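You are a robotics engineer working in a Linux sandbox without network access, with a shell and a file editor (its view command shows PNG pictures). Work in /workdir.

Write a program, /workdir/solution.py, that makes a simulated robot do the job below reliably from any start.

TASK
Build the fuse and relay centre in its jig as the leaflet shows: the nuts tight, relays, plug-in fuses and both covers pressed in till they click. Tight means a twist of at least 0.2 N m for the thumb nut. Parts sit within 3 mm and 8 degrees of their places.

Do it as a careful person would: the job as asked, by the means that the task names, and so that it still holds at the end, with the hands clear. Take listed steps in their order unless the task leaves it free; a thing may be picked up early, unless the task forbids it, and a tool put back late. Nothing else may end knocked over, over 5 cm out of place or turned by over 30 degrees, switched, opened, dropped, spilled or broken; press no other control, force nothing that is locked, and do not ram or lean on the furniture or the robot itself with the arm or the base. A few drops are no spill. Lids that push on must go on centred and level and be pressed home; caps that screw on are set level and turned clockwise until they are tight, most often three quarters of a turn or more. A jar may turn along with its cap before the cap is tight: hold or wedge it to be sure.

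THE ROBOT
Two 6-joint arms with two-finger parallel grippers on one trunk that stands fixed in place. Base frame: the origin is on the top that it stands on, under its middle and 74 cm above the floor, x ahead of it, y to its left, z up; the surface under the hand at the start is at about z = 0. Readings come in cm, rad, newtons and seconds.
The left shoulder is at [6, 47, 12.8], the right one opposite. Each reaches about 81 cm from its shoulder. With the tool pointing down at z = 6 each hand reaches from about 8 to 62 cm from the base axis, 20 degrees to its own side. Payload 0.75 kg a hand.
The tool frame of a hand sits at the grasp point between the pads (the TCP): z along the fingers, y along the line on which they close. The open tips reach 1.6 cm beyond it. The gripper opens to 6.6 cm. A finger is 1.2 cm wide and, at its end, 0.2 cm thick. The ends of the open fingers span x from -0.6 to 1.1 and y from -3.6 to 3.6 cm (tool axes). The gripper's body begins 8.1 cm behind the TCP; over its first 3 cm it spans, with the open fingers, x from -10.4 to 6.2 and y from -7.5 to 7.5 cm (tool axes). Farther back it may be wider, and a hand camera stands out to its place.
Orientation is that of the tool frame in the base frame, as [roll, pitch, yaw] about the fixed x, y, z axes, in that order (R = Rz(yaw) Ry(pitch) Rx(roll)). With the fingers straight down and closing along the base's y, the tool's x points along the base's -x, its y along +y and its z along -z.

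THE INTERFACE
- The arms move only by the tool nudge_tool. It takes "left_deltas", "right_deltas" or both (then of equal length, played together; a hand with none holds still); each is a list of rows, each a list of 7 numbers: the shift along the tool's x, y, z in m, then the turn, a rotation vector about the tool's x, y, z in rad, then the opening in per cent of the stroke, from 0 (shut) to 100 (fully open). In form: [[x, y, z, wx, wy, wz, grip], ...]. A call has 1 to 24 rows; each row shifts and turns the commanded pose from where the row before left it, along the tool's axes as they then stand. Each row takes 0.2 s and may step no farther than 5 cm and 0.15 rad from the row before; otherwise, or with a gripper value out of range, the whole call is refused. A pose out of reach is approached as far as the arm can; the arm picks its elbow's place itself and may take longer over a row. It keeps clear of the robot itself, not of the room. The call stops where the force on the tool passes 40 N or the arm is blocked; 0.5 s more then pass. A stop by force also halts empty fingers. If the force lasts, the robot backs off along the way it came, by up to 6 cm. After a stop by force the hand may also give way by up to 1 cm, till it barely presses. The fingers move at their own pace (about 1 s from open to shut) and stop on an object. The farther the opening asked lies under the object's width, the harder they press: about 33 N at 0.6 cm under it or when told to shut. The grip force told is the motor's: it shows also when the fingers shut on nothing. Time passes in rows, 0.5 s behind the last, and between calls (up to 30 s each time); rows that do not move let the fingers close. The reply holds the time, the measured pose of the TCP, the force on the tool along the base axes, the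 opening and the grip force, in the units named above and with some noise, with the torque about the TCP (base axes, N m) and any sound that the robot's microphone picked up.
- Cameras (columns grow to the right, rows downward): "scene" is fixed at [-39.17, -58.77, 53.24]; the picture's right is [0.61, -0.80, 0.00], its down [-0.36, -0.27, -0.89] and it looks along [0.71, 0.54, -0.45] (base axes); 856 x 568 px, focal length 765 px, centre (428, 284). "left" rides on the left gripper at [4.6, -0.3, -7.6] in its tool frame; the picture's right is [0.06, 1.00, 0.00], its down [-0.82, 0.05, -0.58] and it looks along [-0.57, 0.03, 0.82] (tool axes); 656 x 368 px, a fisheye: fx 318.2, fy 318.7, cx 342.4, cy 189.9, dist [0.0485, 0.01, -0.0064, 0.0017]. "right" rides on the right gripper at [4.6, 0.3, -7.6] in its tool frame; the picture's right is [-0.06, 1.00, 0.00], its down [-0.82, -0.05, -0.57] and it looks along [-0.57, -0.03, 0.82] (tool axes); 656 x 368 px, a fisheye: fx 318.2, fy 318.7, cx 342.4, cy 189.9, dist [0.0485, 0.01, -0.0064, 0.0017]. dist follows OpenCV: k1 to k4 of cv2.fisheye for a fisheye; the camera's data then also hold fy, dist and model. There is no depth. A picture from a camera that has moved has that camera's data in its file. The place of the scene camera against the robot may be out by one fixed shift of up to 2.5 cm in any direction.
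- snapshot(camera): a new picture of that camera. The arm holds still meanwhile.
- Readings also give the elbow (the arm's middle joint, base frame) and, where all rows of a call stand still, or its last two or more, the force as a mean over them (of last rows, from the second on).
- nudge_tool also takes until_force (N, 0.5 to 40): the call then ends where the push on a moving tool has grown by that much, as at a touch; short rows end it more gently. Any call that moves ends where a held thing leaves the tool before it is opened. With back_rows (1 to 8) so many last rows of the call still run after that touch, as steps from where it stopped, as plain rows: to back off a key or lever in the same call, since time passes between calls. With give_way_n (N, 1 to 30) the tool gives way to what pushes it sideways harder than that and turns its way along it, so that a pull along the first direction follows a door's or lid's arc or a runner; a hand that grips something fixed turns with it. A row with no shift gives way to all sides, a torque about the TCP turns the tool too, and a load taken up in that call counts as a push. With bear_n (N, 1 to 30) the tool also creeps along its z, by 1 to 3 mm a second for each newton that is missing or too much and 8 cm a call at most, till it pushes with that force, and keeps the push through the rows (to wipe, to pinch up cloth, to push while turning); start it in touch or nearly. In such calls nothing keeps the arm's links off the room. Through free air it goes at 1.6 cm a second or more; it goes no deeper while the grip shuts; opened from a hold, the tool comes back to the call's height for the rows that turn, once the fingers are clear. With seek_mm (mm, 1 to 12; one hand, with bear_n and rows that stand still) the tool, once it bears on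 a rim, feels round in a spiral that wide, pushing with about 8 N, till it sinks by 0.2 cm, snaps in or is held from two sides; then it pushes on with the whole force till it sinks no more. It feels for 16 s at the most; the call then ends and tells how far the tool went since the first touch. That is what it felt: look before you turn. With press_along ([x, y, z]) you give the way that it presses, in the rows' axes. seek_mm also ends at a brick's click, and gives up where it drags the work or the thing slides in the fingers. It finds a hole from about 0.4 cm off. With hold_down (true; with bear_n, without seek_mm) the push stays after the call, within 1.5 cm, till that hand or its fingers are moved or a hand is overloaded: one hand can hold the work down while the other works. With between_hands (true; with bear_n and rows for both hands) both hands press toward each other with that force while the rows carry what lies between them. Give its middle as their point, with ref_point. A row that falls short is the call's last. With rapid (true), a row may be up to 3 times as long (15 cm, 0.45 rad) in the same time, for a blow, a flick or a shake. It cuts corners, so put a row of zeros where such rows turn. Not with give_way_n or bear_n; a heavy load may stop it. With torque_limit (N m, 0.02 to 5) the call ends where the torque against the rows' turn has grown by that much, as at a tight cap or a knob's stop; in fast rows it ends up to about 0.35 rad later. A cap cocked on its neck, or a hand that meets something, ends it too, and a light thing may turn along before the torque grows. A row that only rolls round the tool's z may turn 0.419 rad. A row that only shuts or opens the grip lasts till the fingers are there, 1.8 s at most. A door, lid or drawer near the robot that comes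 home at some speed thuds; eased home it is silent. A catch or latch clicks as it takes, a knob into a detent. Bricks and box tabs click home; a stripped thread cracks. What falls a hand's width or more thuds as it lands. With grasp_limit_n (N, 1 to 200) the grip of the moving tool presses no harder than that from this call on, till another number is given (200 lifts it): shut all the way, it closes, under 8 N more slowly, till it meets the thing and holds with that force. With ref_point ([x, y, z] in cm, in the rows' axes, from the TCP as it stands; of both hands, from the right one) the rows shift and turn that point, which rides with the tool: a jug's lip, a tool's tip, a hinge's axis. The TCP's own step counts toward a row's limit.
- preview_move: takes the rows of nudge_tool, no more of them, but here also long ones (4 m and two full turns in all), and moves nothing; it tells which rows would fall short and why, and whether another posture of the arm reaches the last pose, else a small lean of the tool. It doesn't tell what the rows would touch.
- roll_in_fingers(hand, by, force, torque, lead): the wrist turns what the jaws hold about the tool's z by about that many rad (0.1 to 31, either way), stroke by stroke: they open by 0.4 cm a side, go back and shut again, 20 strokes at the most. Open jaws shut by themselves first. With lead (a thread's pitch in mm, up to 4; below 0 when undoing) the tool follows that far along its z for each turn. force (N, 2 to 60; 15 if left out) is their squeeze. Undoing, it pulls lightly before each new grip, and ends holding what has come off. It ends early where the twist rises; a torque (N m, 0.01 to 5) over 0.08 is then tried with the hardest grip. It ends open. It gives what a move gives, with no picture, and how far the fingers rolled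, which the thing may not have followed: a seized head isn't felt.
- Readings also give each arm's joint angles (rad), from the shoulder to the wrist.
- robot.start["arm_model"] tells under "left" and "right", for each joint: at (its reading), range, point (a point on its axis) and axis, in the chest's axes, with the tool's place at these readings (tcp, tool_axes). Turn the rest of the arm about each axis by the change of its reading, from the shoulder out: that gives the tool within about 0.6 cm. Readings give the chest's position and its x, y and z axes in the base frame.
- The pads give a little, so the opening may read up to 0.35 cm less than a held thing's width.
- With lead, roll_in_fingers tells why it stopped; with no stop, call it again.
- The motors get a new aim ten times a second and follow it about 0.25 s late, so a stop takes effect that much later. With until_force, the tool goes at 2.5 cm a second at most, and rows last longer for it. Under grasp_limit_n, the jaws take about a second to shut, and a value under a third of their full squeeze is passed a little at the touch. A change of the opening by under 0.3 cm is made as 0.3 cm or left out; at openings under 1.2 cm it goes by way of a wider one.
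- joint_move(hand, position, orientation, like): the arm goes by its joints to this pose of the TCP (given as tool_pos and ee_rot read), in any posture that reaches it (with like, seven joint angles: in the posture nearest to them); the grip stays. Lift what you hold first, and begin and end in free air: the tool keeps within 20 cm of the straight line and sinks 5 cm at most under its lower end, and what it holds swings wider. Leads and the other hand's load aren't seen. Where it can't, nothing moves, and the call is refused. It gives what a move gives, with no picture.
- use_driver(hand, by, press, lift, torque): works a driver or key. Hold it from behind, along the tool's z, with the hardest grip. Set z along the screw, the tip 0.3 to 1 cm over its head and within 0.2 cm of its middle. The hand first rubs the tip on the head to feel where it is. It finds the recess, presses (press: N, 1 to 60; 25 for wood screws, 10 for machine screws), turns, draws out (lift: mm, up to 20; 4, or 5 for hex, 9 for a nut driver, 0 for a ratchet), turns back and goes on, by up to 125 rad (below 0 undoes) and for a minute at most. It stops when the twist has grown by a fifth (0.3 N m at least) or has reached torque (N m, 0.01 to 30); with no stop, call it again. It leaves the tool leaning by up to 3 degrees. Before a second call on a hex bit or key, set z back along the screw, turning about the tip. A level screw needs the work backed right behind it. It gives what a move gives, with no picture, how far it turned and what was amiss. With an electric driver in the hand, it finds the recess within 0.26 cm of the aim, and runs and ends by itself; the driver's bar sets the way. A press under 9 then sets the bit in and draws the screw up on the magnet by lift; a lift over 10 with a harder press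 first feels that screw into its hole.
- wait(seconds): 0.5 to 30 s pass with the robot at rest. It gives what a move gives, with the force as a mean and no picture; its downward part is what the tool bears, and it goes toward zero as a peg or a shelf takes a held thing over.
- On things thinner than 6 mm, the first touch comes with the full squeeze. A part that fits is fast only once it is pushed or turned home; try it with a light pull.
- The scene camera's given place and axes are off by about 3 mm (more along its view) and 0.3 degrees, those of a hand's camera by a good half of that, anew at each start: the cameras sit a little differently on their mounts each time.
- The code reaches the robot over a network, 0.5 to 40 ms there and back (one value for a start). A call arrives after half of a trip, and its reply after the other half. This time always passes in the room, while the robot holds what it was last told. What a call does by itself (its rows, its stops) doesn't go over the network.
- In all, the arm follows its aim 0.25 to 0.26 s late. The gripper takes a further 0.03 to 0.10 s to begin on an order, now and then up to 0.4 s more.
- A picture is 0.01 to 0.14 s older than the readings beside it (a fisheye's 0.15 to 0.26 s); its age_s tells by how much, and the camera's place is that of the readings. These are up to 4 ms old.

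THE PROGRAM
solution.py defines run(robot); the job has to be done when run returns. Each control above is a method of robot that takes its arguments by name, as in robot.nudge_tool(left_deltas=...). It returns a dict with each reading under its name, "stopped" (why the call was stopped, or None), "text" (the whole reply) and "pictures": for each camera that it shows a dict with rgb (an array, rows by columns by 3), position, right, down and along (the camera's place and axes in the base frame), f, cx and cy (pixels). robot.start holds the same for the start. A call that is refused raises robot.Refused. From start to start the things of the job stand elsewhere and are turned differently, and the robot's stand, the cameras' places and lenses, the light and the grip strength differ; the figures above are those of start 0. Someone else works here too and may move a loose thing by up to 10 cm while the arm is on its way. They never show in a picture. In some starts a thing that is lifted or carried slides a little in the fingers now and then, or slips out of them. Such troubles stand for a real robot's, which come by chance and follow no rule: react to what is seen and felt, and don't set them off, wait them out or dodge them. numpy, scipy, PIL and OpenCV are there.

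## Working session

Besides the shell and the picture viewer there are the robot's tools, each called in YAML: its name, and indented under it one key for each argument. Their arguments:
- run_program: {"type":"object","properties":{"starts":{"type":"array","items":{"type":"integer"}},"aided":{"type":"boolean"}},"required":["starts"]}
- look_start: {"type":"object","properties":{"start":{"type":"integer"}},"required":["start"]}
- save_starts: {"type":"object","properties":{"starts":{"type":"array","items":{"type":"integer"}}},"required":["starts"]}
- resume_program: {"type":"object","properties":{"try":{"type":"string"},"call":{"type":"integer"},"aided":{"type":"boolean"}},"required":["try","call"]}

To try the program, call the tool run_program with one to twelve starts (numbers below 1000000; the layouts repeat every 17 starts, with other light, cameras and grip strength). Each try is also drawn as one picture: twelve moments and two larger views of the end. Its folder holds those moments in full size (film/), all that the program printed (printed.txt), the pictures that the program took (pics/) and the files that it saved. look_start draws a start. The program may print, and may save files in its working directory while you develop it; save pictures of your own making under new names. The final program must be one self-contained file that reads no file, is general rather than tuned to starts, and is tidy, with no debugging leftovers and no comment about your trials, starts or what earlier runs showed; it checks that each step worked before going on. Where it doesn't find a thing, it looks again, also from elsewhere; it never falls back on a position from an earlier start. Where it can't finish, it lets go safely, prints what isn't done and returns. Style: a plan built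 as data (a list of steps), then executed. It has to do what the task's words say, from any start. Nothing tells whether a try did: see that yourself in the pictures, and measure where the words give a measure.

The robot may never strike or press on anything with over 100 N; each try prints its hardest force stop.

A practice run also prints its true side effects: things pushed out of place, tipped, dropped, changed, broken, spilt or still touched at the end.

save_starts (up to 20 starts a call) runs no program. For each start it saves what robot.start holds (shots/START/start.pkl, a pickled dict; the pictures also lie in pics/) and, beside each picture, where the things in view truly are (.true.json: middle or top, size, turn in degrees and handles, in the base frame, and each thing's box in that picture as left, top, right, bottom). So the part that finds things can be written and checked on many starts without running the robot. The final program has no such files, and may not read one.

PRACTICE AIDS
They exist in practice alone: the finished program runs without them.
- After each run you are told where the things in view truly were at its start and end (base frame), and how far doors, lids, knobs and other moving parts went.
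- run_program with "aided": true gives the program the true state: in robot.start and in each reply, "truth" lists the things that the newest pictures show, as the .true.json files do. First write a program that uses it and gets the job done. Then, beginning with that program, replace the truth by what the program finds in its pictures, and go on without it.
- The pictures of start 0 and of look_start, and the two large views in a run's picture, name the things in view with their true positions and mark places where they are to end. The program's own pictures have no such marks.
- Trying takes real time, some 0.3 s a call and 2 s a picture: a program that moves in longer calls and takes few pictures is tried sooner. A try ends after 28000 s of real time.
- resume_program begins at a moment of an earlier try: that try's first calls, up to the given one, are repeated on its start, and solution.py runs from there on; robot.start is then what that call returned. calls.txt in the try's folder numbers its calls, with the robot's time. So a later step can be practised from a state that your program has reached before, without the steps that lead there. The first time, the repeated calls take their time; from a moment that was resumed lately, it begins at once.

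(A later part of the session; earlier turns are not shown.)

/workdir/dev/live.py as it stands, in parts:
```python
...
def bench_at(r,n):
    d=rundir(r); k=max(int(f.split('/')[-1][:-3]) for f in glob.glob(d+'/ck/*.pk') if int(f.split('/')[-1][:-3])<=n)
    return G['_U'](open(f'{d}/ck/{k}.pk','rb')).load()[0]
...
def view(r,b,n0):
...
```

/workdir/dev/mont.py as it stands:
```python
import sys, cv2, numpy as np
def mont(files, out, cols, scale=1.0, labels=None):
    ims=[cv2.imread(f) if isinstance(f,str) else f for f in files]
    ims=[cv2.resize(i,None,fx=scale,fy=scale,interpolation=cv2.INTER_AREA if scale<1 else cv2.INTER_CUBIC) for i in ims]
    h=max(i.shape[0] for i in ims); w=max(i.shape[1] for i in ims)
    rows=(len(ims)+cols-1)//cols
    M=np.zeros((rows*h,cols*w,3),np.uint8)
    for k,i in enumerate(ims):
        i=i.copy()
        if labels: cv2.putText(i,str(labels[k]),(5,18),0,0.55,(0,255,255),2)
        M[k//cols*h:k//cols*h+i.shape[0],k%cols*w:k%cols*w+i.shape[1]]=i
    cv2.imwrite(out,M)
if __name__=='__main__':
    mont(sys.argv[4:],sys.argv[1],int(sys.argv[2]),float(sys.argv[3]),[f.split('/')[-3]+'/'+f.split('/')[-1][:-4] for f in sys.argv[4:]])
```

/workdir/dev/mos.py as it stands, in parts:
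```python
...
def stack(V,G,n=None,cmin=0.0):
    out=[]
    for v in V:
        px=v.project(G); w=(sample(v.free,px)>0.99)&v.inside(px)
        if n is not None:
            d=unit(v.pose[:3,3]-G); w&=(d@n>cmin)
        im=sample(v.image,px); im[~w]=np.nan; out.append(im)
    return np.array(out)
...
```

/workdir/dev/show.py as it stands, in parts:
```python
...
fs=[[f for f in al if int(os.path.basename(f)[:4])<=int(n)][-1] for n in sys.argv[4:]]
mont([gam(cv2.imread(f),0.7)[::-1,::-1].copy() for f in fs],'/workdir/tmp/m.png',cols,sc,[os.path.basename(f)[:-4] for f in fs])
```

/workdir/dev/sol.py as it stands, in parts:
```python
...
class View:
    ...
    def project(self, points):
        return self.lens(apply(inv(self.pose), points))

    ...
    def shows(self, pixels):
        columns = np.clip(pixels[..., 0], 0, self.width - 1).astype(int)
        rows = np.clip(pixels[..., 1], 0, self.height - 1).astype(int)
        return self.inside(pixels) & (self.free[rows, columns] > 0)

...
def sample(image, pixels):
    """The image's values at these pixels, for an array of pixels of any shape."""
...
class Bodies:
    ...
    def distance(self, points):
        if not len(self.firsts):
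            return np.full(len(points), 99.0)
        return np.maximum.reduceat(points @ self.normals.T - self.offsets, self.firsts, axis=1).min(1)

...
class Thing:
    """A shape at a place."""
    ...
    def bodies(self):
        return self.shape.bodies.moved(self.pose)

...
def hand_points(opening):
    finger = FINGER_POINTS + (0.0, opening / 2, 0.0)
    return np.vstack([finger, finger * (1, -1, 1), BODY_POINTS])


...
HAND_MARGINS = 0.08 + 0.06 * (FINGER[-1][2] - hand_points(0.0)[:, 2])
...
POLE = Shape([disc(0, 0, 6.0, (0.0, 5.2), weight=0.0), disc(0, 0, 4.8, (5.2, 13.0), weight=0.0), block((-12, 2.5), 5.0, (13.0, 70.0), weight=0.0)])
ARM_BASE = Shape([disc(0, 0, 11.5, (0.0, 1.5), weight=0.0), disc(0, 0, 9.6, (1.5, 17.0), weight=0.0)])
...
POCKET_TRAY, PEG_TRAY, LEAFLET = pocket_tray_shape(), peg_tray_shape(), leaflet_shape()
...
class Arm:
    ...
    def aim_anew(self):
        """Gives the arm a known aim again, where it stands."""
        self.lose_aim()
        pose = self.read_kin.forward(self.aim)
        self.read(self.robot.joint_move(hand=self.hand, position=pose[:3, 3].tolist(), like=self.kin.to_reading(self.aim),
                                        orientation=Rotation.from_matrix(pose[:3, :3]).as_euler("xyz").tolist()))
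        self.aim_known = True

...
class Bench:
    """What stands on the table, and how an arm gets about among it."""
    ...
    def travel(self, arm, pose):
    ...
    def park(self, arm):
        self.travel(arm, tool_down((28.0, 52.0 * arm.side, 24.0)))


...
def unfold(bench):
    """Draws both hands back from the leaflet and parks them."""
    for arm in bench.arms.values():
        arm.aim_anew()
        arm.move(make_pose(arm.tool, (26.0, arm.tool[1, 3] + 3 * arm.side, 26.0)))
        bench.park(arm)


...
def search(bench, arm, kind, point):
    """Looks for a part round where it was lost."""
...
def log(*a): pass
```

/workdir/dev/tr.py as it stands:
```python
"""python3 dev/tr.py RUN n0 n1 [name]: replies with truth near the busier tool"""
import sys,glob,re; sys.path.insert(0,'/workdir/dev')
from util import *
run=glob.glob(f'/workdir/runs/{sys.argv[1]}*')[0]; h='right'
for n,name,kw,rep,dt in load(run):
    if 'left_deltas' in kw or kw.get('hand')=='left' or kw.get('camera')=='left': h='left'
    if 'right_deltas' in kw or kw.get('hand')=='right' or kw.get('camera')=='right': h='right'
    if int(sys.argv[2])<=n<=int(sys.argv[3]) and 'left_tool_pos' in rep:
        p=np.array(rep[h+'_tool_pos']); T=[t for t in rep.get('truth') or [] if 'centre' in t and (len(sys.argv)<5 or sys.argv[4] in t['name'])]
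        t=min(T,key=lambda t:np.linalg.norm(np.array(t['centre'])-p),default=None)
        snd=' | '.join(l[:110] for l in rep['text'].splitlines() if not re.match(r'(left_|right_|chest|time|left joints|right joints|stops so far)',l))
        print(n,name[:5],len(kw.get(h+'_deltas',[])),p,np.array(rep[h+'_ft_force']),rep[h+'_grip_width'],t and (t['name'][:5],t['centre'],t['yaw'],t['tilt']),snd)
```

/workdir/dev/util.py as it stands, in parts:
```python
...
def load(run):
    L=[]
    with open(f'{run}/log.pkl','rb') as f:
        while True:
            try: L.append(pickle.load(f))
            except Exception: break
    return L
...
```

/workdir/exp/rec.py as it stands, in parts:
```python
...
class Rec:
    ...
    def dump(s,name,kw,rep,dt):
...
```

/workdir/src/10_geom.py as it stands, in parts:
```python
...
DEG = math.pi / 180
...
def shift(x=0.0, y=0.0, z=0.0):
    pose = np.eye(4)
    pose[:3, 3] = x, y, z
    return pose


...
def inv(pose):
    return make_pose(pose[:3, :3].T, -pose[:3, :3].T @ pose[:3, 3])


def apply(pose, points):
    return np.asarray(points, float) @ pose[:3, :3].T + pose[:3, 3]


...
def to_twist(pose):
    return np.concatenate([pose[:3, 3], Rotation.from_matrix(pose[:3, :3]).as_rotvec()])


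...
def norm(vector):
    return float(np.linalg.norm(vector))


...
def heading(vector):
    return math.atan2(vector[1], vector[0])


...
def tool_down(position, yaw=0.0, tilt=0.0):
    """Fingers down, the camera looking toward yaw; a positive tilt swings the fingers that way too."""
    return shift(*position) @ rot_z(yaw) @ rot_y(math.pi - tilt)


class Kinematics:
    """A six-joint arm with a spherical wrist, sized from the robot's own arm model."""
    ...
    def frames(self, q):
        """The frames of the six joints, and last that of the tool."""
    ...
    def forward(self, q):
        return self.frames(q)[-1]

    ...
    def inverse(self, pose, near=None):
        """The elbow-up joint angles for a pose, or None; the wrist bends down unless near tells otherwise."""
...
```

```bash
cd /workdir && cat dev/build.py | head -40; cat > exp/probe.py <<'E'
def run(robot):
    import time
    bench=Bench(robot); unfold(bench); rng=np.random.default_rng(1); out=[]; t0=time.time()
    for hand,N in (('left',520),('right',120)):
        arm=bench.arms[hand]; k=arm.read_kin; s=arm.side
        bench.travel(arm,tool_down((32,30*s,22),-0.5*s)); arm.aim_anew(); here=k.forward(arm.aim)
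        for i in range(N):
            z,tilt,yaw=rng.uniform(1,15),rng.uniform(-55,55)*DEG,rng.uniform(-160,160)*DEG
            if i%5==4:
                az=rng.uniform(-30,100)*DEG*s; pts=[np.array([r*math.cos(az),r*math.sin(az),z]) for r in np.arange(26,4,-1.0)]
                a=heading(pts[12]-k.shoulder)
            else:
                a=rng.uniform(-110,40)*DEG*s; pts=[np.array([*(k.shoulder[:2]+r*np.array([math.cos(a),math.sin(a)])),z]) for r in np.arange(32,10,-1.0)]
            poses=[tool_down(p,a+yaw,tilt) for p in pts]
            poses=[tool_down((pts[0]+here[:3,3])/2*(1,1,0)+(4,0,20),(a-0.5*s)/2+yaw/2,tilt/2)]+poses
            rows=[]
            for A,B in zip([here]+poses,poses):
                t=to_twist(inv(A)@B); rows.append([*(t[:3]/100).tolist(),*t[3:].tolist(),50.0])
            try: rep=robot.preview_move(**{hand+'_deltas':rows})
            except robot.Refused as e: rep={'text':'refused '+str(e)}
            out.append((hand,np.array(poses),rep['text']))
            if i<2 and hand=='left': print(rep['text'][:700])
            if i%40==0: pickle.dump(out,open('probe.pkl','wb'))
        bench.park(arm)
    pickle.dump(out,open('probe.pkl','wb')); print(time.time()-t0)
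E
python3 dev/build.py exp/rec.py exp/probe.py; sed -n '/^def tool_down/,/^def /p;/^def to_twist/,/^def /p' src/10_geom.py
```

```text
"""python3 dev/build.py [final | exp/a.py ...]: lines ending in '# DEV' are dropped from the final build"""
import sys,glob
parts=sorted(glob.glob('/workdir/src/*.py'))
src='\n\n'.join(open(p).read().rstrip('\n')+'\n' for p in parts)
clean=''.join(l for l in src.splitlines(True) if not l.rstrip().endswith('# DEV'))
open('/workdir/dev/sol.py','w').write(src+'\n\ndef log(*a): pass\n')
src=src.replace('bench, done = Bench(robot), {}','bench, done = resumed(robot)')
txt=clean if sys.argv[1:]==['final'] else src+''.join('\n\n'+open(e).read() for e in sys.argv[1:])
open('/workdir/solution.py','w').write(txt)
compile(txt,'solution.py','exec'); print(len(txt.splitlines()),'lines')

import dis,builtins,types
G={'__name__':'chk'}; exec(compile(txt,'solution.py','exec'),G); used=set()
def walk(c):
    for i in dis.get_instructions(c):
        if i.opname in('LOAD_GLOBAL','LOAD_NAME'):
            used.add(i.argval)
            if i.opname=='LOAD_GLOBAL' and i.argval not in G and not hasattr(builtins,i.argval): print('UNDEFINED',i.argval,'in',c.co_name)
    for k in c.co_consts:
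        if isinstance(k,types.CodeType): walk(k)
walk(compile(txt,'solution.py','exec'))
if sys.argv[1:]==['final']: print('unused:',[n for n in G if n not in used and not n.startswith('__') and n!='run'])
2289 lines
UNDEFINED log in take_stock
UNDEFINED log in find_covers
UNDEFINED log in examine
UNDEFINED log in come_down
UNDEFINED log in come_down
UNDEFINED log in push
UNDEFINED log in pick
UNDEFINED log in see_in_hand
UNDEFINED log in set_down
UNDEFINED log in set_down
UNDEFINED log in see_box
UNDEFINED log in seat
UNDEFINED log in seat
UNDEFINED log in seat
UNDEFINED log in seat
UNDEFINED log in press
UNDEFINED log in press
UNDEFINED log in press
UNDEFINED log in tighten
UNDEFINED log in tighten
UNDEFINED log in tighten
UNDEFINED log in tighten
UNDEFINED log in measure
UNDEFINED log in shift_about
UNDEFINED log in fetch
UNDEFINED log in carry_out
UNDEFINED resumed in run
UNDEFINED skipped in run
UNDEFINED checkpoint in run
UNDEFINED checkpoint in run
UNDEFINED log in run
def to_twist(pose):
    return np.concatenate([pose[:3, 3], Rotation.from_matrix(pose[:3, :3]).as_rotvec()])


def between(a, b, share):
def tool_down(position, yaw=0.0, tilt=0.0):
    """Fingers down, the camera looking toward yaw; a positive tilt swings the fingers that way too."""
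    return shift(*position) @ rot_z(yaw) @ rot_y(math.pi - tilt)


class Kinematics:
    """A six-joint arm with a spherical wrist, sized from the robot's own arm model."""

    def __init__(self, model, chest):
        points = np.array(model["point"]) + chest
        self.shoulder = points[1]
        upper = points[3] - points[1]
        self.upper = norm(upper)
        self.bend = math.atan2(norm(upper[:2]), upper[2]) - model["at"][1]
        self.bend = min(self.bend, -math.atan2(norm(upper[:2]), upper[2]) - model["at"][1], key=lambda b: abs(b - 0.2))
        self.fore = norm(points[5] - points[3])
        self.hand = norm(np.array(model["tcp"]) + chest - points[5])
        self.mirror = 1.0 if model["axis"][0][2] > 0 else -1.0
        self.limits = np.delete(np.array(model["range"]), 2, axis=0)

    def from_reading(self, angles):
        return np.delete(np.array(angles, float), 2) * [self.mirror, 1, 1, self.mirror, 1, self.mirror]

    def to_reading(self, q):
        return np.insert(q * [self.mirror, 1, 1, self.mirror, 1, self.mirror], 2, 0.0).tolist()

    def frames(self, q):
        """The frames of the six joints, and last that of the tool."""
        waist = shift(*self.shoulder) @ rot_z(q[0])
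        shoulder = waist @ rot_y(q[1])
        elbow = shoulder @ shift(self.upper * math.sin(self.bend), 0, self.upper * math.cos(self.bend)) @ rot_y(q[2])
        forearm = elbow @ shift(z=self.fore) @ rot_z(q[3])
        wrist = forearm @ rot_y(q[4])
        flange = wrist @ rot_z(q[5])
        return waist, shoulder, elbow, forearm, wrist, flange, flange @ shift(z=self.hand)

    def forward(self, q):
        return self.frames(q)[-1]

    def jacobian(self, q):
        """The tool's shift and turn in the base frame for a turn of each joint."""
        frames = self.frames(q)
        axes = np.array([frame[:3, k] for frame, k in zip(frames, (2, 1, 1, 2, 1, 2))])
        arms = np.array([frames[-1][:3, 3] - frame[:3, 3] for frame in frames[:6]])
        return np.vstack([np.cross(axes, arms).T, axes.T])

    def inverse(self, pose, near=None):
        """The elbow-up joint angles for a pose, or None; the wrist bends down unless near tells otherwise."""
        wrist = pose[:3, 3] - self.hand * pose[:3, 2] - self.shoulder
        reach = norm(wrist)
        cosine = (reach ** 2 - self.upper ** 2 - self.fore ** 2) / (2 * self.upper * self.fore)
        if abs(cosine) > 1:
            return None
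        fold = math.acos(cosine)
        waist = heading(wrist)
        lean = math.atan2(math.hypot(*wrist[:2]), wrist[2])
        lean -= math.atan2(self.fore * math.sin(fold), self.upper + self.fore * cosine)
        rest = (rot_z(waist) @ rot_y(lean + fold))[:3, :3].T @ pose[:3, :3]
        q = np.array([waist, lean - self.bend, fold + self.bend, math.atan2(rest[1, 2], rest[0, 2]),
                      math.acos(np.clip(rest[2, 2], -1, 1)), math.atan2(rest[2, 1], -rest[2, 0])])
        if near is not None:
            if abs(wrap(q[3] - near[3])) > math.pi / 2 and q[4] < 0.5:
                q[3:] = q[3] + math.pi, -q[4], q[5] + math.pi
            q = near + wrap(q - near)
        return q

    def margin(self, q):
        return float(np.min(np.minimum(q - self.limits[:, 0], self.limits[:, 1] - q)))
```

run_program:
  starts: [0]
  aided: false

```text
start 0: the program ran to its end; ended at 30 s after 652 calls; force stops 0; side effects: none; picture: runs/035_start0/film.png
truly, at the start (base frame, cm): copper busbar middle [37.4, 42.6, 2.0], turned -53.0 degrees; strip fuse middle [18.1, 18.9, 0.7], turned -57.0 degrees; strip fuse middle [43.0, 19.3, 0.7], turned 100.0 degrees; power relay middle [40.2, -13.2, 1.5], turned 21.0 degrees; power relay middle [17.6, -14.7, 1.3], turned -61.0 degrees; micro relay middle [20.9, -5.7, 0.8], turned -111.0 degrees; micro relay middle [9.3, -3.5, 0.8], turned 91.0 degrees; plug-in fuse middle [44.0, -12.0, 0.5], turned 33.0 degrees; plug-in fuse middle [42.6, 6.3, 0.5], turned 58.0 degrees; plug-in fuse middle [40.8, 0.0, 0.5], turned -20.0 degrees; plug-in fuse middle [15.9, -5.3, 0.5], turned -105.0 degrees; plug-in fuse middle [4.8, -21.7, 0.5], turned -119.0 degrees; plug-in fuse middle [35.1, -18.1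, 0.5], turned -27.0 degrees; thumb nut middle [41.4, 31.9, 1.9], turned 162.0 degrees; thumb nut middle [33.9, 48.7, 1.1], turned -123.0 degrees; thumb nut middle [9.7, 25.7, 1.1], turned -129.0 degrees
truly, at the end (base frame, cm): copper busbar middle [37.4, 42.6, 2.0], turned -53.0 degrees; strip fuse middle [18.1, 18.9, 0.7], turned -57.0 degrees; strip fuse middle [43.0, 19.3, 0.7], turned 100.0 degrees; power relay middle [40.2, -13.2, 1.5], turned 21.0 degrees; power relay middle [17.6, -14.7, 1.3], turned -61.0 degrees; micro relay middle [20.9, -5.7, 0.8], turned -111.0 degrees; micro relay middle [9.3, -3.5, 0.8], turned 91.0 degrees; plug-in fuse middle [44.0, -12.0, 0.5], turned 33.0 degrees; plug-in fuse middle [42.6, 6.3, 0.5], turned 58.0 degrees; plug-in fuse middle [40.8, 0.0, 0.5], turned -20.0 degrees; plug-in fuse middle [15.9, -5.3, 0.5], turned -105.0 degrees; plug-in fuse middle [4.8, -21.7, 0.5], turned -119.0 degrees; plug-in fuse middle [35.1, -18.1, 0.5], turned -27.0 degrees; thumb nut middle [41.4, 31.9, 1.9], turned 162.0 degrees; thumb nut middle [33.9, 48.7, 1.1], turned -123.0 degrees; thumb nut middle [9.7, 25.7, 1.1], turned -129.0 degrees
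left hand would fall short: row 19, 20, 21, 22, 23 (row 19: the arm would meet the robot's body; short by 0.7 cm and 0.0 rad; no clear posture reaches the last pose from here)
left hand would fall short: row 17, 18, 19, 20, 21, 22, 23 (row 17: the arm would meet the robot's body; short by 0.7 cm and 0.0 rad; no clear posture reaches the last pose from here)
89.06926417350769
```

```bash
cd /workdir && cat > tmp/pr.py <<'E'
import sys,re; sys.path.insert(0,'dev')
from util import *; from sol import *
from collections import Counter
D=pickle.load(open('runs/035_start0/probe.pkl','rb')); st=load('runs/035_start0')[0][3] if os.path.exists('runs/035_start0/log.pkl') else pickle.load(open('shots/0/start.pkl','rb'))
K={h:Kinematics(st['arm_model'][h],np.array(st['chest position'])) for h in('left','right')}
C=Counter(); S=[]
for i,(h,P,t) in enumerate(D):
    m=re.search(r'\(row (\d+): ([^;]*); short by ([\d.]+) cm',t)
    C[m.group(2) if m else t[:40]]+=1
    if m and int(m.group(1))>2 and 'body' in m.group(2):
        r=int(m.group(1))-1; s=min(1,float(m.group(3))); pose=P[r].copy(); pose[:3,3]+= s*(P[r-1][:3,3]-P[r][:3,3])
        S.append((h,(i if i<520 else i-520)%5==4,pose,K[h].inverse(pose)))
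    elif not m: S.append((h,None,P[-1],K[h].inverse(P[-1])))
print(C); pickle.dump((S,K),open('tmp/self.pkl','wb'))
for pole in (False,True,None):
  rows=[]
  for h,p,pose,q in S:
    if p is not pole or q is None: continue
    k=K[h]; pts=apply(pose,hand_points(3.3)); T=Thing(POLE,np.eye(4)) if pole else Thing(ARM_BASE,shift(*k.shoulder[:2]))
    d=T.bodies.distance(pts); F=k.frames(q)
    rows.append((d.min(),(d-HAND_MARGINS).min(),*hand_points(3.3)[d.argmin()],pts[d.argmin(),2],*q))
  rows=np.array(rows); print(pole,len(rows),np.percentile(rows[:,0],[0,10,50,90,97,100])); print(rows[np.argsort(-rows[:,0])][:100:8].round(1))
E
python3 tmp/pr.py
```

```text
Counter({"the arm would meet the robot's body": 478, 'every row is in reach': 135, 'joint 5 at its end (1 is at the shoulder)': 14, 'the arm is stretched': 8, "the arm can't take that pose from this posture": 4, 'joint 2 at its end (1 is at the shoulder)': 1})
False 380 [-5.163 -2.587 -0.118  2.166  2.76   3.283]
[[  3.3   3.2  -0.2   1.8   1.4   7.9   0.2   0.1   2.3   0.3   1.7  -2.9]
 [  2.8   2.2  -3.5  -7.5  -8.1  16.1   1.1  -0.    2.4  -0.4   1.5   2.8]
 [  2.5   2.    1.3   2.9  -1.1   3.4  -0.3  -0.2   2.6  -0.2   1.   -0.5]
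 [  2.5   2.1  -0.4   2.1   0.9   9.3  -1.8  -0.2   2.4   0.2   1.5  -2.8]
 [  2.3   1.6  -2.   -7.5  -8.1   9.7   1.2   0.1   2.6  -0.8   1.2   2.7]
 [  2.1   2.    0.8  -1.8   1.4   9.2  -0.9   0.    2.3   0.1   1.7   0.1]
 [  2.1   1.4  -3.5  -7.5  -8.1  16.   -0.3  -0.1   2.4  -0.4   1.4   2.7]
 [  1.9   1.2   2.3  -7.5  -8.1  11.   -0.5  -0.3   2.6   0.    0.9   0.7]
 [  1.8   1.1   2.3  -7.5  -8.1  12.9  -2.   -0.2   2.5   0.3   1.2   0.6]
 [  1.6   0.9  -3.5   7.5  -8.1  10.1  -0.1  -0.    2.6   0.6   1.   -2.6]
 [  1.4   1.   -0.2   1.8   1.4   2.6  -0.4   0.    2.5   0.3   1.3  -2.9]
 [  1.1   0.3  -3.5   7.5 -10.5  10.4  -1.2  -0.2   2.7  -0.7   0.9  -0.9]
 [  1.    0.4  -0.6  -7.5  -8.1  18.    2.4  -0.4   2.5  -0.3   1.4   2.5]]
True 89 [-2.669 -2.471 -1.728 -0.397  0.582  0.969]
[[  1.    0.7   1.3  -2.9  -1.1   5.   -1.3   0.3   2.2  -1.1   1.   -0.9]
 [ -0.2  -0.3  -0.2   1.8   1.4   7.2  -1.5   0.1   2.3  -1.6   0.6   2.1]
 [ -0.7  -1.3  -3.5  -7.5  -8.1  11.3  -1.4   0.5   1.6  -0.5   0.8   1.3]
 [ -1.1  -1.7  -3.5   7.5  -8.1  22.    2.    0.2   1.9  -1.    1.2   1.9]
 [ -1.4  -1.5  -0.2  -1.6   1.4   1.4  -1.9   0.2   2.2   1.2   0.5  -1.8]
 [ -1.6  -2.2  -0.6   7.5  -8.1  11.4  -1.8   0.2   1.9   0.2   1.    1.2]
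 [ -1.8  -2.6   6.3   0.  -10.5  10.1  -1.6   0.6   1.5   0.3   1.1  -1.6]
 [ -2.   -2.7  -3.5  -7.5  -8.1  10.8  -1.5   0.7   1.2  -0.2   1.9  -0.2]
 [ -2.3  -3.   -2.   -7.5  -8.1  15.9   1.7   0.2   1.8  -0.5   0.9  -1.7]
 [ -2.4  -3.5   3.5   3.5 -10.5  19.   -1.6   0.4   1.4   0.    1.5  -3. ]
 [ -2.5  -3.9   2.3  -4.2 -10.5  20.6  -1.7   0.3   1.6   0.2   1.3  -2. ]
 [ -2.7  -3.5   6.3  -1.2 -10.5   8.6  -1.7   0.5   1.6   0.8   1.1  -1.9]]
None 135 [-2.924 -2.256 -1.385 20.628 25.784 27.034]
[[ 27.   26.3 -11.5   2.6  -9.8  21.3  -1.7   0.5   1.3   0.2   1.5  -2.4]
 [ 23.3  22.6 -11.5  -2.6  -9.8  22.8   1.6   0.4   1.4  -0.1   1.4   2.6]
 [  0.1  -0.    0.8  -1.6   1.4  13.4   0.   -0.4   2.4   0.    1.7   0. ]
 [ -0.3  -0.7   2.   -2.1  -3.6  16.1   0.4  -0.7   2.5   0.    1.5   0.2]
 [ -0.5  -0.8  -1.5   3.5  -2.3  15.2  -0.8  -0.5   2.5   0.2   1.6  -2.8]
 [ -0.7  -0.8   0.8   1.8   1.4   9.8   0.8  -0.3   2.4  -0.1   1.6  -0.2]
 [ -0.9  -1.2   1.6   3.5  -2.3  16.   -1.8  -0.7   2.5  -0.1   1.5  -0.4]
 [ -1.1  -1.3   1.2  -2.7  -0.4  15.9  -2.3  -0.6   2.5   0.3   1.7   0.7]
 [ -1.2  -1.6  -1.7  -3.6  -2.8  15.5  -1.5  -1.    2.6   0.1   1.4   2.7]
 [ -1.5  -1.8  -1.5  -3.5  -2.3  14.7   1.1  -0.3   2.5  -0.4   1.7   2.7]
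 [ -1.6  -1.9   1.4  -3.2  -1.7  14.9  -0.   -0.7   2.5  -0.3   1.6   2.2]
 [ -1.7  -2.   -1.5   3.5  -2.3  15.   -0.1  -1.2   2.7  -0.4   1.5  -1.9]
 [ -2.   -2.3  -1.7  -3.6  -2.8  15.   -1.2  -0.8   2.6   0.3   1.5   1. ]]
```

```bash
cd /workdir && cat > tmp/pr2.py <<'E'
import sys,re; sys.path.insert(0,'dev')
from util import *; from sol import *
from scipy.optimize import least_squares
S,K=pickle.load(open('tmp/self.pkl','rb'))
B=[(K[h],pose,q) for h,p,pose,q in S if p is False and q is not None]
P=np.array([shift(*-k.shoulder*(1,1,0))@pose for k,pose,q in B]); Q=np.array([q for k,p,q in B])
HP=hand_points(3.3); W=np.einsum('nij,pj->npi',P[:,:3,:3],HP)+P[:,None,:3,3]
im=np.full((500,500,3),255,np.uint8)
for w in W:
    r=np.hypot(w[:,0],w[:,1])
    for a,b in zip(r,w[:,2]):
        if a<20 and 0<b<24: im[int(499-b*20),int(a*20)]=0
for x in range(0,25,2): cv2.putText(im,str(x),(x*20,495),0,.35,(0,0,255)); cv2.putText(im,str(x),(0,499-x*20),0,.35,(0,0,255))
cv2.imwrite('tmp/m.png',im)
# sphere fit: hand spheres x base spheres
def model(x,nh,nb):
    H=x[:4*nh].reshape(nh,4); Bs=x[4*nh:].reshape(nb,2)
    C=np.concatenate([H[:,:3],H[:,:3]*(1,-1,1)]); R=np.tile(H[:,3],2)
    w=np.einsum('nij,pj->npi',P[:,:3,:3],C)+P[:,None,:3,3]
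    d=np.sqrt(w[...,0,None]**2+w[...,1,None]**2+(w[...,2,None]-Bs[:,0])**2)-R[None,:,None]-Bs[:,1]
    return d.reshape(len(P),-1).min(1)
rng=np.random.default_rng(0); best=None
for nb in (1,2,3):
  best=None
  for t in range(12):
    x=np.r_[0,1.5,0,1.5, 0,2,-4,3, 0,5,-9,3, -8,0,-12,3, 4,0,-9,2, 0,0,-14,4,[5,11,12,8,1,10][:2*nb]]+rng.normal(0,.7,24+2*nb)
    r=least_squares(model,x,args=(6,nb),loss='soft_l1',f_scale=.3)
    if best is None or r.cost<best.cost: best=r
  print(nb,np.percentile(best.fun,[0,5,50,95,100]),best.x[:24].reshape(-1,4).round(1),best.x[24:].round(1))
E
OMP_NUM_THREADS=1 python3 tmp/pr2.py
```

```text
1 [-2.461 -1.184  0.01   0.828  2.297] [[  0.3   3.2   1.1   2.3]
 [  0.    3.6  -3.7   4. ]
 [ -0.5   6.1  -8.9   3.7]
 [-14.4   8.3 -11.7  -4.5]
 [  4.1   1.4 -11.4   2.1]
 [ -5.   -3.3 -27.5   4.3]] [ 4.5 10.2]
2 [-2.455 -1.15   0.029  0.701  1.408] [[  0.4   3.3   1.3   2.3]
 [  0.1   3.7  -3.    4. ]
 [ -0.5   5.4  -8.9   4.5]
 [-14.1   7.4 -12.1  -3.5]
 [  4.8   3.  -10.4   1.1]
 [  4.3  -1.1 -11.9   2. ]] [ 4.2 10.  17.4  2. ]
3 [-2.52  -1.125  0.024  0.675  1.416] [[  0.3   3.1   1.3   2.2]
 [  0.2   3.7  -2.9   3.9]
 [ -0.5   5.5  -9.    4.3]
 [-14.5   7.9 -11.8  -4.1]
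 [  4.3   3.2  -9.6   1.4]
 [  3.8  -0.6 -11.7   2.5]] [ 4.2 10.1 16.4  2.5  0.5  9.4]
```

View /workdir/tmp/m.png

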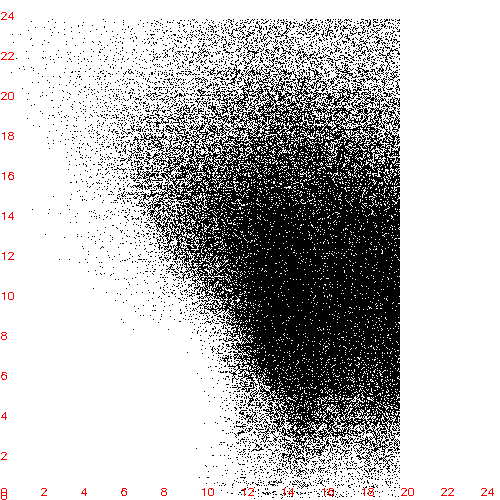

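```bash
cd /workdir && cat > tmp/pr3.py <<'E'
import sys,re; sys.path.insert(0,'dev')
from util import *; from sol import *
from scipy.optimize import least_squares
S,K=pickle.load(open('tmp/self.pkl','rb'))
B=[(K[h],pose,q,h) for h,p,pose,q in S if p is False and q is not None]
P=np.array([shift(*-k.shoulder*(1,1,0))@pose for k,pose,q,h in B]); Q=np.array([b[2] for b in B])
az=np.arctan2(P[:,1,3],P[:,0,3])
def ev(HP,R,H,rr=0):
    W=np.einsum('nij,pj->npi',P[:,:3,:3],HP)+P[:,None,:3,3]
    r=np.hypot(W[...,0],W[...,1]); return np.where(W[...,2]>H,np.hypot(np.maximum(r-R,0),W[...,2]-H),r-R).min(1)
# box hand  x +-a, y +-b, z c..d
def boxpts(a,b,c,d,b2,a2): return np.array([(x*(a+(a2-a)*t),y*(b+(b2-b)*t),d+(c-d)*t) for x in(-1,0,1) for y in np.linspace(-1,1,5) for t in np.linspace(0,1,6)])
f=lambda x: ev(boxpts(*x[:6]),x[6],x[7])-x[8]
r=least_squares(f,[1,4,-10,1.5,7,3,8,5,3],loss='soft_l1',f_scale=.3); print(r.x.round(1),np.percentile(r.fun,[0,5,50,95,100]))
for a in range(-120,120,15):
    m=(np.degrees(az)>a)&(np.degrees(az)<a+15)
    if m.sum()>3: print(a,m.sum(),np.percentile(r.fun[m],[5,50,95]))
HP=hand_points(6.6); HP=HP[(HP[:,0]>-3.6)&(HP[:,2]>-10.6)]
for R,H in ((9.6,17),(9.6,9),(8,7),(6,5),(4,4),(0,4)):
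    print(R,H,np.percentile(ev(HP,R,H),[0,5,50,95,99,100]))
E
OMP_NUM_THREADS=1 python3 tmp/pr3.py
```

```text
[  0.    3.  -10.3  -0.3   5.8   2.4   7.9   7.6   5.2] [-2.424 -1.352  0.033  1.799  5.262]
-120 10 [-0.138  0.037  1.877]
-105 26 [-0.707 -0.052  0.637]
-90 27 [-1.96  -0.676  0.255]
-75 34 [-1.544 -0.276  3.448]
-60 28 [-0.714  0.013  0.842]
-45 37 [-1.274  0.141  0.961]
-30 46 [-1.433  0.043  1.311]
-15 28 [-1.763  0.033  2.446]
0 41 [-0.72  -0.009  2.485]
15 40 [-1.481  0.147  1.896]
30 31 [-0.438  0.334  0.98 ]
45 8 [-0.577  0.245  0.91 ]
60 7 [-1.804 -0.728  1.301]
75 7 [-2.093 -1.011 -0.421]
90 7 [-1.775 -0.068  0.711]
9.6 17 [-7.973 -5.139 -0.085  2.224  3.682  7.151]
9.6 9 [-1.56   0.267  1.501  3.566  5.453  7.186]
8 7 [1.905 2.329 3.616 5.799 7.961 9.16 ]
6 5 [ 4.168  4.808  6.084  8.353 10.587 11.737]
4 4 [ 6.022  6.87   8.252 10.196 11.972 13.968]
0 4 [ 8.511 10.027 11.819 12.831 14.39  17.697]
```

```bash
cd /workdir && python3 - <<'E'
import cv2,glob,numpy as np
a=cv2.imread('runs/034_start4/im/0000_scene.png'); b=cv2.imread('runs/034_start2/im/0000_scene.png')
ims=[cv2.resize(cv2.imread(f'runs/034_start4/im/{n:04d}_left.png')[::-1,::-1],None,fx=.75,fy=.75) for n in (113,116)]
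top=np.hstack([cv2.resize(x,(492,326)) for x in (a,b)])
cv2.imwrite('tmp/m.png',(255*(np.vstack([top,np.hstack(ims)])/255.)**.6).astype(np.uint8))
E
```

```text
(no output)
```

View /workdir/tmp/m.png

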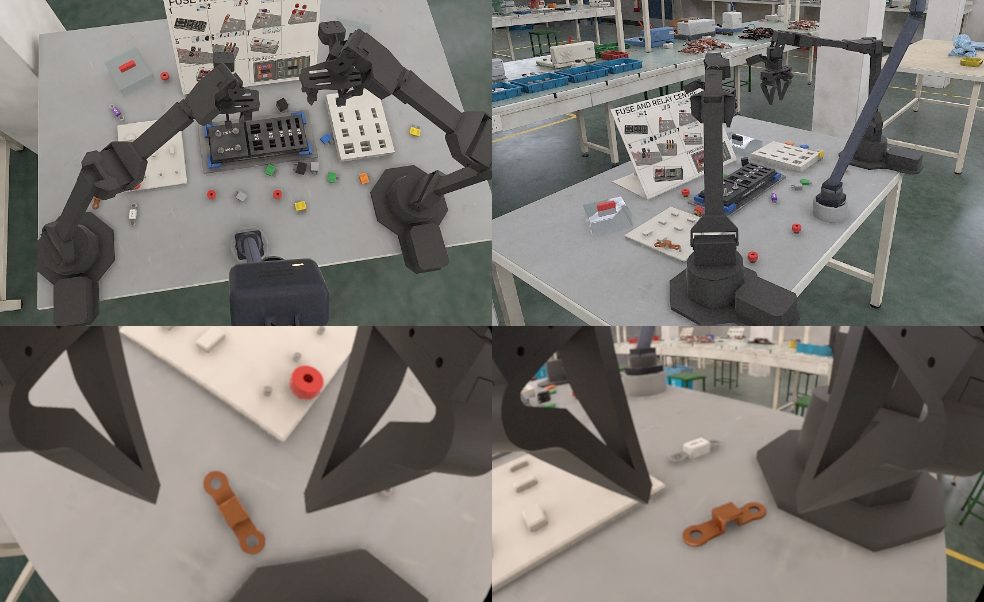

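```bash
cd /workdir && cat > tmp/pr2.py <<'E'
import sys,re; sys.path.insert(0,'dev')
from util import *; from sol import *
from scipy.optimize import least_squares
S,K=pickle.load(open('tmp/self.pkl','rb'))
B=[(K[h],pose,q,h) for h,p,pose,q in S if p is False and q is not None]
P=np.array([shift(*-k.shoulder*(1,1,0))@pose for k,pose,q,h in B]); Q=np.array([b[2] for b in B]); left=np.array([b[3]=='left' for b in B])
def model(x,nh,nb,P):
    H=x[:4*nh].reshape(nh,4); Bs=x[4*nh:].reshape(nb,4)
    C=np.concatenate([H[:,:3],H[:,:3]*(1,-1,1)]); R=np.tile(H[:,3],2)
    w=np.einsum('nij,pj->npi',P[:,:3,:3],C)+P[:,None,:3,3]
    d=np.linalg.norm(w[:,:,None]-Bs[:,:3],axis=-1)-R[None,:,None]-Bs[:,3]
    return d.reshape(len(P),-1).min(1)
rng=np.random.default_rng(0)
for nb in (1,2,3):
  best=None
  for t in range(14):
    x=np.r_[0,2,0,1.5, 0,3,-4,3, 0,5,-9,3, 0,0,-14,4,[0,0,4,10,-6,0,4,10,0,0,10,6][:4*nb]]+rng.normal(0,1,16+4*nb)
    r=least_squares(model,x,args=(4,nb,P),loss='soft_l1',f_scale=.2,max_nfev=60)
    if best is None or r.cost<best.cost: best=r
  print(nb,np.percentile(best.fun,[0,5,25,75,95,100]),'\n',best.x[:16].reshape(-1,4).round(1).tolist(),best.x[16:].reshape(-1,4).round(1).tolist(), np.percentile(best.fun[~left],[5,95]))
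E
OMP_NUM_THREADS=1 python3 tmp/pr2.py
```

```text
1 [-2.66  -1.09  -0.386  0.343  0.962  2.871] 
 [[0.4, 3.3, 1.0, 2.9], [0.1, 3.8, -2.7, 4.2], [-0.3, 3.8, -8.2, 6.0], [-12.5, -6.9, -12.1, -2.1]] [[0.3, 0.1, 4.4, 9.4]] [-1.057  0.847]
2 [-3.145 -1.146 -0.346  0.331  0.961  3.085] 
 [[0.3, 3.2, 0.4, -0.8], [-0.1, 3.7, -4.5, 0.7], [-0.4, 3.9, -8.1, 1.7], [-2.1, 0.0, -13.9, 4.5]] [[0.8, 0.1, 4.6, 13.1], [-2.2, -6.7, 6.7, 6.8]] [-0.986  0.845]
3 [-2.966 -1.098 -0.312  0.291  0.912  3.225] 
 [[0.3, 3.2, 1.0, 0.4], [0.1, 3.7, -3.2, 2.0], [-0.5, 5.7, -8.8, 2.2], [-1.8, 0.0, -13.5, 6.2]] [[0.8, 0.1, 4.5, 11.5], [-1.9, -2.9, 5.6, 9.0], [0.2, 0.7, 12.5, 5.9]] [-0.888  0.905]
```

```bash
cd /workdir && cat dev/live.py dev/show.py; cat src/20_view.py | sed -n 1,99p
```

```text
"""helpers: a run's bench at a checkpoint, and its views by call number"""
import sys,glob,io; sys.path.insert(0,'/workdir/dev')
from util import *
import sol; from sol import *
G=vars(sol); exec(open('/workdir/exp/rec.py').read(),G); G['run']=None; exec(open('/workdir/exp/dev.py').read(),G); G['log']=lambda *a: print(*a)
def rundir(r): return glob.glob(f'/workdir/runs/{r}*')[0]
def bench_at(r,n):
    d=rundir(r); k=max(int(f.split('/')[-1][:-3]) for f in glob.glob(d+'/ck/*.pk') if int(f.split('/')[-1][:-3])<=n)
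    return G['_U'](open(f'{d}/ck/{k}.pk','rb')).load()[0]
_L={}
def view(r,b,n0):
    d=rundir(r)
    if d not in _L: _L[d]=load(d)
    last=None; out=None
    for n,name,kw,rep,dt in _L[d]:
        if n>n0: break
        if 'left_tool_pos' in rep: last=rep
        if name=='snapshot': out=(n,kw['camera'],rep,last)
    n,h,rep,last=out; a=b.arms[h]
    class Rb:
        def wait(s,seconds): return last
        def snapshot(s,camera): return {'pictures':{h:pic(d,n,h,rep['pictures'][h])}}
    a.robot=Rb(); v=a.look(); v.truth=rep.get('truth'); v.n=n; v.arm=a; return v
def flip(im): return im[::-1,::-1].copy()
"""python3 dev/show.py RUN cols scale n... : the pictures taken at or just before these calls"""
import sys; sys.path.insert(0,'/workdir/dev')
from util import *
import glob
run=glob.glob(f'/workdir/runs/{sys.argv[1]}*')[0]; cols=int(sys.argv[2]); sc=float(sys.argv[3])
al=sorted(glob.glob(f'{run}/im/*.png'))
fs=[[f for f in al if int(os.path.basename(f)[:4])<=int(n)][-1] for n in sys.argv[4:]]
mont([gam(cv2.imread(f),0.7)[::-1,::-1].copy() for f in fs],'/workdir/tmp/m.png',cols,sc,[os.path.basename(f)[:-4] for f in fs])
# ---------------------------------------------------------------- pictures

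def without_cast(rgb):
    """A picture without its colour cast, judged by its large, nearly grey parts."""
    pixels = rgb[::4, ::4].reshape(-1, 3).astype(np.float32) + 1
    level = pixels.mean(1)
    greyish = (np.ptp(pixels, axis=1) < 0.35 * level) & (level > 45) & (pixels.max(1) < 245)
    cast = np.median(pixels[greyish] / level[greyish, None], axis=0) if greyish.sum() > 200 else np.ones(3)
    return np.uint8(np.minimum(rgb / np.float32(cast) + 0.5, 255))


class View:
    """One picture with its lens; pose is the camera's place, with x right, y down and z along."""

    def __init__(self, data):
        self.image = without_cast(np.asarray(data["rgb"]))
        self.grey = np.uint8(self.image.mean(2) + 0.5)
        self.height, self.width = self.grey.shape
        self.focal = np.array([data["f"], data.get("fy", data["f"])], float)
        self.centre = np.array([data["cx"], data["cy"]], float) - 0.5
        self.dist = np.array(data["dist"], float) if data.get("model") == "fisheye" else None
        u, _, vt = np.linalg.svd(np.array([data["right"], data["down"], data["along"]], float).T)
        self.read_pose = make_pose(u @ vt, data["position"])
        self.pose = self.read_pose.copy()
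        rows, columns = np.ogrid[:self.height, :self.width]
        self.free = self.in_lens = np.uint8(np.hypot(columns - self.centre[0], rows - self.centre[1]) < 1.12 * self.focal[0])

    def _warp(self, theta):
        t2, k = theta * theta, self.dist
        return theta * (1 + t2 * (k[0] + t2 * (k[1] + t2 * (k[2] + t2 * k[3]))))

    def lens(self, points):
        """Pixels of points given in the camera's frame."""
        flat, depth = points[..., :2], points[..., 2]
        if self.dist is None:
            return flat / np.maximum(depth, 1e-3)[..., None] * self.focal + self.centre
        radius = np.sqrt(flat[..., 0] ** 2 + flat[..., 1] ** 2) + 1e-9
        return flat * (self._warp(np.arctan2(radius, depth)) / radius)[..., None] * self.focal + self.centre

    def project(self, points):
        return self.lens(apply(inv(self.pose), points))

    def rays(self, pixels):
        flat = (np.asarray(pixels, float) - self.centre) / self.focal
        if self.dist is None:
            return unit(np.concatenate([flat, np.ones_like(flat[..., :1])], -1)) @ self.pose[:3, :3].T
        radius = np.linalg.norm(flat, axis=-1, keepdims=True) + 1e-9
        grid = np.linspace(0, 1.5, 300)
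        theta = np.interp(radius, self._warp(grid), grid)
        return np.concatenate([flat / radius * np.sin(theta), np.cos(theta)], -1) @ self.pose[:3, :3].T

    def on_level(self, pixels, height):
        rays = self.rays(pixels)
        return self.pose[:3, 3] + rays * ((height - self.pose[2, 3]) / np.minimum(rays[..., 2:], -1e-3))

    def steepness(self, points):
        """The sine of the angle at which the camera looks down on points."""
        return unit(self.pose[:3, 3] - points)[..., 2]

    def inside(self, pixels, margin=2):
        return ((pixels[..., 0] > margin) & (pixels[..., 0] < self.width - 1 - margin)
                & (pixels[..., 1] > margin) & (pixels[..., 1] < self.height - 1 - margin))

    def shows(self, pixels):
        columns = np.clip(pixels[..., 0], 0, self.width - 1).astype(int)
        rows = np.clip(pixels[..., 1], 0, self.height - 1).astype(int)
        return self.inside(pixels) & (self.free[rows, columns] > 0)

    def cover(self, solids):
        """A mask of the pixels that these solids fill."""
        mask = np.zeros((self.height, self.width), np.uint8)
        for solid in solids:
            n = solid.sides
            faces = [list(range(n)), list(range(n, 2 * n))] + [[i, (i + 1) % n, n + (i + 1) % n, n + i] for i in range(n)]
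            shares = np.linspace(0, 1, 6 if n <= 6 else 2)[:-1, None]
            for face in faces:
                corners = solid.corners[face]
                ring = (corners[:, None] + (np.roll(corners, -1, 0) - corners)[:, None] * shares).reshape(-1, 3)
                cv2.fillPoly(mask, [np.int32(np.clip(self.project(ring), -3000, 3000) * 8)], 1, shift=3)
        return mask

    def unmasked(self):
        other = copy.copy(self)
        other.free = self.in_lens
        return other


def sample(image, pixels):
    """The image's values at these pixels, for an array of pixels of any shape."""
    flat = pixels.reshape(-1, 2).astype(np.float32)
    count = len(flat)
    flat = np.concatenate([flat, np.zeros((256 - count % 256, 2), np.float32)]).reshape(-1, 256, 2)
    values = cv2.remap(image, flat, None, cv2.INTER_LINEAR, borderMode=cv2.BORDER_REPLICATE)
    return np.float32(values).reshape((-1,) + image.shape[2:])[:count].reshape(pixels.shape[:-1] + image.shape[2:])


def level_grid(x_range, y_range, height, step):
    xs, ys = np.meshgrid(np.arange(*x_range, step), np.arange(*y_range, step), indexing="ij")
    return np.stack([xs, ys, np.full_like(xs, height)], -1)
```

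```bash
cd /workdir && cat > tmp/leaf.py <<'E'
import sys; sys.path.insert(0,'dev')
from live import *
ims=[];labs=[]
for k in range(1,13):
    r=f'034_start{k}'; d='runs/'+r; sol.__dict__['_x']=0
    import live; live.rundir=lambda r:'/workdir/runs/'+r
    b=bench_at(r,130); Lf=[t for t in b.fixtures if t.shape is LEAFLET][0]
    u=np.linspace(0.42,0.02,130)[:,None]; w=np.linspace(4,-21,260)[None]
    G3=np.stack([-9.4+14.5*u+0*w,w+0*u,0.17+26*u+0*w],-1); W=apply(Lf.pose,G3); best=None
    for f in sorted(glob.glob(d+'/im/0[01]*.png')):
        n=int(os.path.basename(f)[:4])
        if n==0 or n>112: continue
        v=view(r,b,n); px=v.project(W); sh=v.shows(px).mean(); sc=sh**4*np.linalg.norm(px[0,0]-px[0,-1])*np.linalg.norm(px[0,0]-px[-1,0])
        if best is None or sc>best[0]: best=(sc,v,px)
    ims.append(np.uint8(sample(best[1].image,best[2]))[:,:,::-1].copy()); labs.append(str(k))
mont(ims,'tmp/m.png',4,1.25,labs)
E
OMP_NUM_THREADS=1 python3 tmp/leaf.py
```

```text
(no output)
```

View /workdir/tmp/m.png

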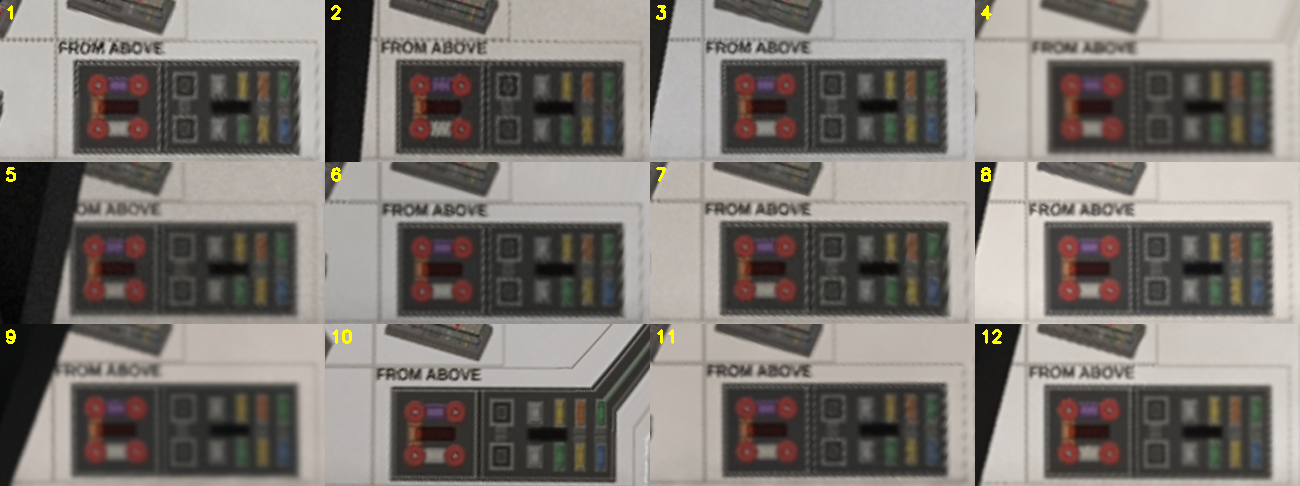

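```bash
cd /workdir && sed -n '/CKPT micro relay, near/,/CKPT 20/p' runs/034_start5/log.txt | cut -c1-130 | head -34; python3 dev/tr.py 034_start5 990 1012 micro | tail -12; python3 dev/show.py 034_start5 2 0.8 989 993 1000 1011
```

```text
 942 CKPT micro relay, near row t=1263 cpu=73 real=2272
 949   examine micro relay 2 [44.07  7.14  0.98] up [-1.    0.02 -0.04] score 0.55 doubt 0.39 odd 0.00
 949   move False left cost 1.89 tilts 3 0 width 2.2 [14.5  5.1  1.7]
 952    last look 0.56 (was 0.55) seen 103 [ 0.01 -0.07  0.  ]
 958    at grip [-0.06 -0.02  0.09] [ 0.3 -0.9  2.4]
 959    shut 2.09 2.2 [ 0.06 -0.29  0.25]
 962    in hand 0.52 seen 86 [ 0.009  0.046  0.131  0.001 -0.008  0.005]
 965    in hand 0.60 seen 83 [ 0.003  0.008  0.042  0.002 -0.049 -0.002]
 969    put down [ 0.08 -0.03  0.04] [ 0.2 -2.   2.9]
 974    lies 0.59
 974   move True right cost 1.85 tilts 45 45 width 2.2 [28.3 -2.4  5.4]
 979    last look 0.37 (was 0.59) seen 72 [-0.02 -0.02 -0.  ]
 985    at grip [-0.02  0.05 -0.03] [-1.7 -6.3  2.2]
 986    shut 2.09 2.2 [-0.1  -0.12 -0.1 ]
 989    in hand 0.49 seen 49 [-0.175 -0.033 -0.057 -0.001 -0.229 -0.001]
 993    in hand 0.51 seen 49 [ 0.098 -0.036 -0.093 -0.001  0.014  0.001]
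 993    box 0.65 seen 250 [-0.036 -0.055 -0.082 -0.002 -0.001 -0.001]
1000    in hand 0.50 seen 35 [0.028 0.055 0.003 0.    0.016 0.005]
1000    box 0.56 seen 186 [-0.006 -0.03   0.01   0.002  0.005  0.001]
1000    over its place [-0.07 -0.14 -0.75] [-1.2  0.2  0.4]
1004    entered [-0.17 -0.3  -1.08] [-3.9 -7.1 16.5]
1006    felt [ 0.09  0.84 -0.29] [-1.   0.6  0.4] None
1006    seated [ 0.09  0.84 -0.29] [-1.   0.6  0.4]
1011    box 0.62 seen 383 [ 0.13  -0.008 -0.018 -0.003 -0.003 -0.001]
1011    measure micro relay, near row [-0.07 -0.01  0.82] angle 2.9 score 0.33 seen 46
1014    box 0.62 seen 383 [ 0.13  -0.008 -0.018 -0.003 -0.003 -0.001]
1014    box 0.59 seen 467 [ 0.092 -0.004 -0.098 -0.001  0.    -0.004]
1014    measure micro relay, near row [-0.03  0.01  0.11] angle 3.2 score 0.21 seen 72
1017    box 0.62 seen 383 [ 0.13  -0.008 -0.018 -0.003 -0.003 -0.001]
1017    box 0.59 seen 467 [ 0.092 -0.004 -0.098 -0.001  0.    -0.004]
1017    box 0.74 seen 496 [ 0.065  0.042 -0.041 -0.001  0.    -0.   ]
1017    measure micro relay, near row [-0.05  0.03 -0.18] angle 1.9 score 0.28 seen 97
1020    box 0.63 seen 194 [ 0.041  0.065 -0.03  -0.002  0.003 -0.001]
1026    touch [ 0.02 -0.47 -0.27] [ 2.1 11.4 14.5]
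999 wait 0 [27.33 -2.02  5.78] [ 0.5 -0.8  7.1] 2.09 ('micro', [27.9, -0.5, 5.3], -91.0, 12) 
1001 nudge 1 [27.34 -1.99  5.81] [-3.7 -9.3  8.4] 2.09 ('micro', [27.9, -0.5, 5.3], -90.0, 12) 
1002 nudge 1 [27.38 -1.94  5.8 ] [-3.5 -9.2 10. ] 2.09 ('micro', [28.0, -0.5, 5.3], -90.0, 12) 
1003 nudge 1 [27.4  -1.87  5.75] [-1.4 -2.5 14.6] 2.09 ('micro', [28.0, -0.4, 5.2], -90.0, 13) 
1004 nudge 1 [27.4  -1.87  5.75] [-3.9 -7.1 16.5] 2.09 ('micro', [28.0, -0.4, 5.2], -90.0, 13) 
1005 nudge 12 [27.2  -2.96  4.99] [-0.6 -1.7  1.4] 2.09 ('micro', [27.8, -1.4, 4.5], -90.0, 16) the right tool went since the first touch: [-0.21, -1.08, -0.76] | stopped in row 12 (right hand): it sank and bears again, or is held from two sides; the commanded pose is now 
1006 joint 0 [27.2  -2.97  4.99] [-1.   0.6  0.4] 2.09 ('micro', [27.8, -1.4, 4.5], -90.0, 16) 
1007 nudge 1 [27.17 -2.99  4.96] [-1.9 -0.6 -0.5] 2.79 ('micro', [27.8, -1.4, 4.5], -90.0, 16) 
1008 nudge 3 [27.32 -2.96  7.8 ] [-0.4 -0.4 -2.8] 2.79 ('micro', [27.8, -1.4, 4.5], -90.0, 16) 
1009 nudge 1 [27.42 -2.92  8.01] [ 0.7  0.8 -3.4] 6.6 ('micro', [27.8, -1.4, 4.5], -90.0, 16) 
1010 wait 0 [27.43 -2.9   8.06] [ 0.8  1.3 -3.5] 6.6 ('micro', [27.8, -1.4, 4.5], -90.0, 16) 
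1012 nudge 20 [23.2  -0.85 11.09] [-1.  -7.7 -1.2] 6.6 ('micro', [27.8, -1.4, 4.5], -90.0, 16) 
```

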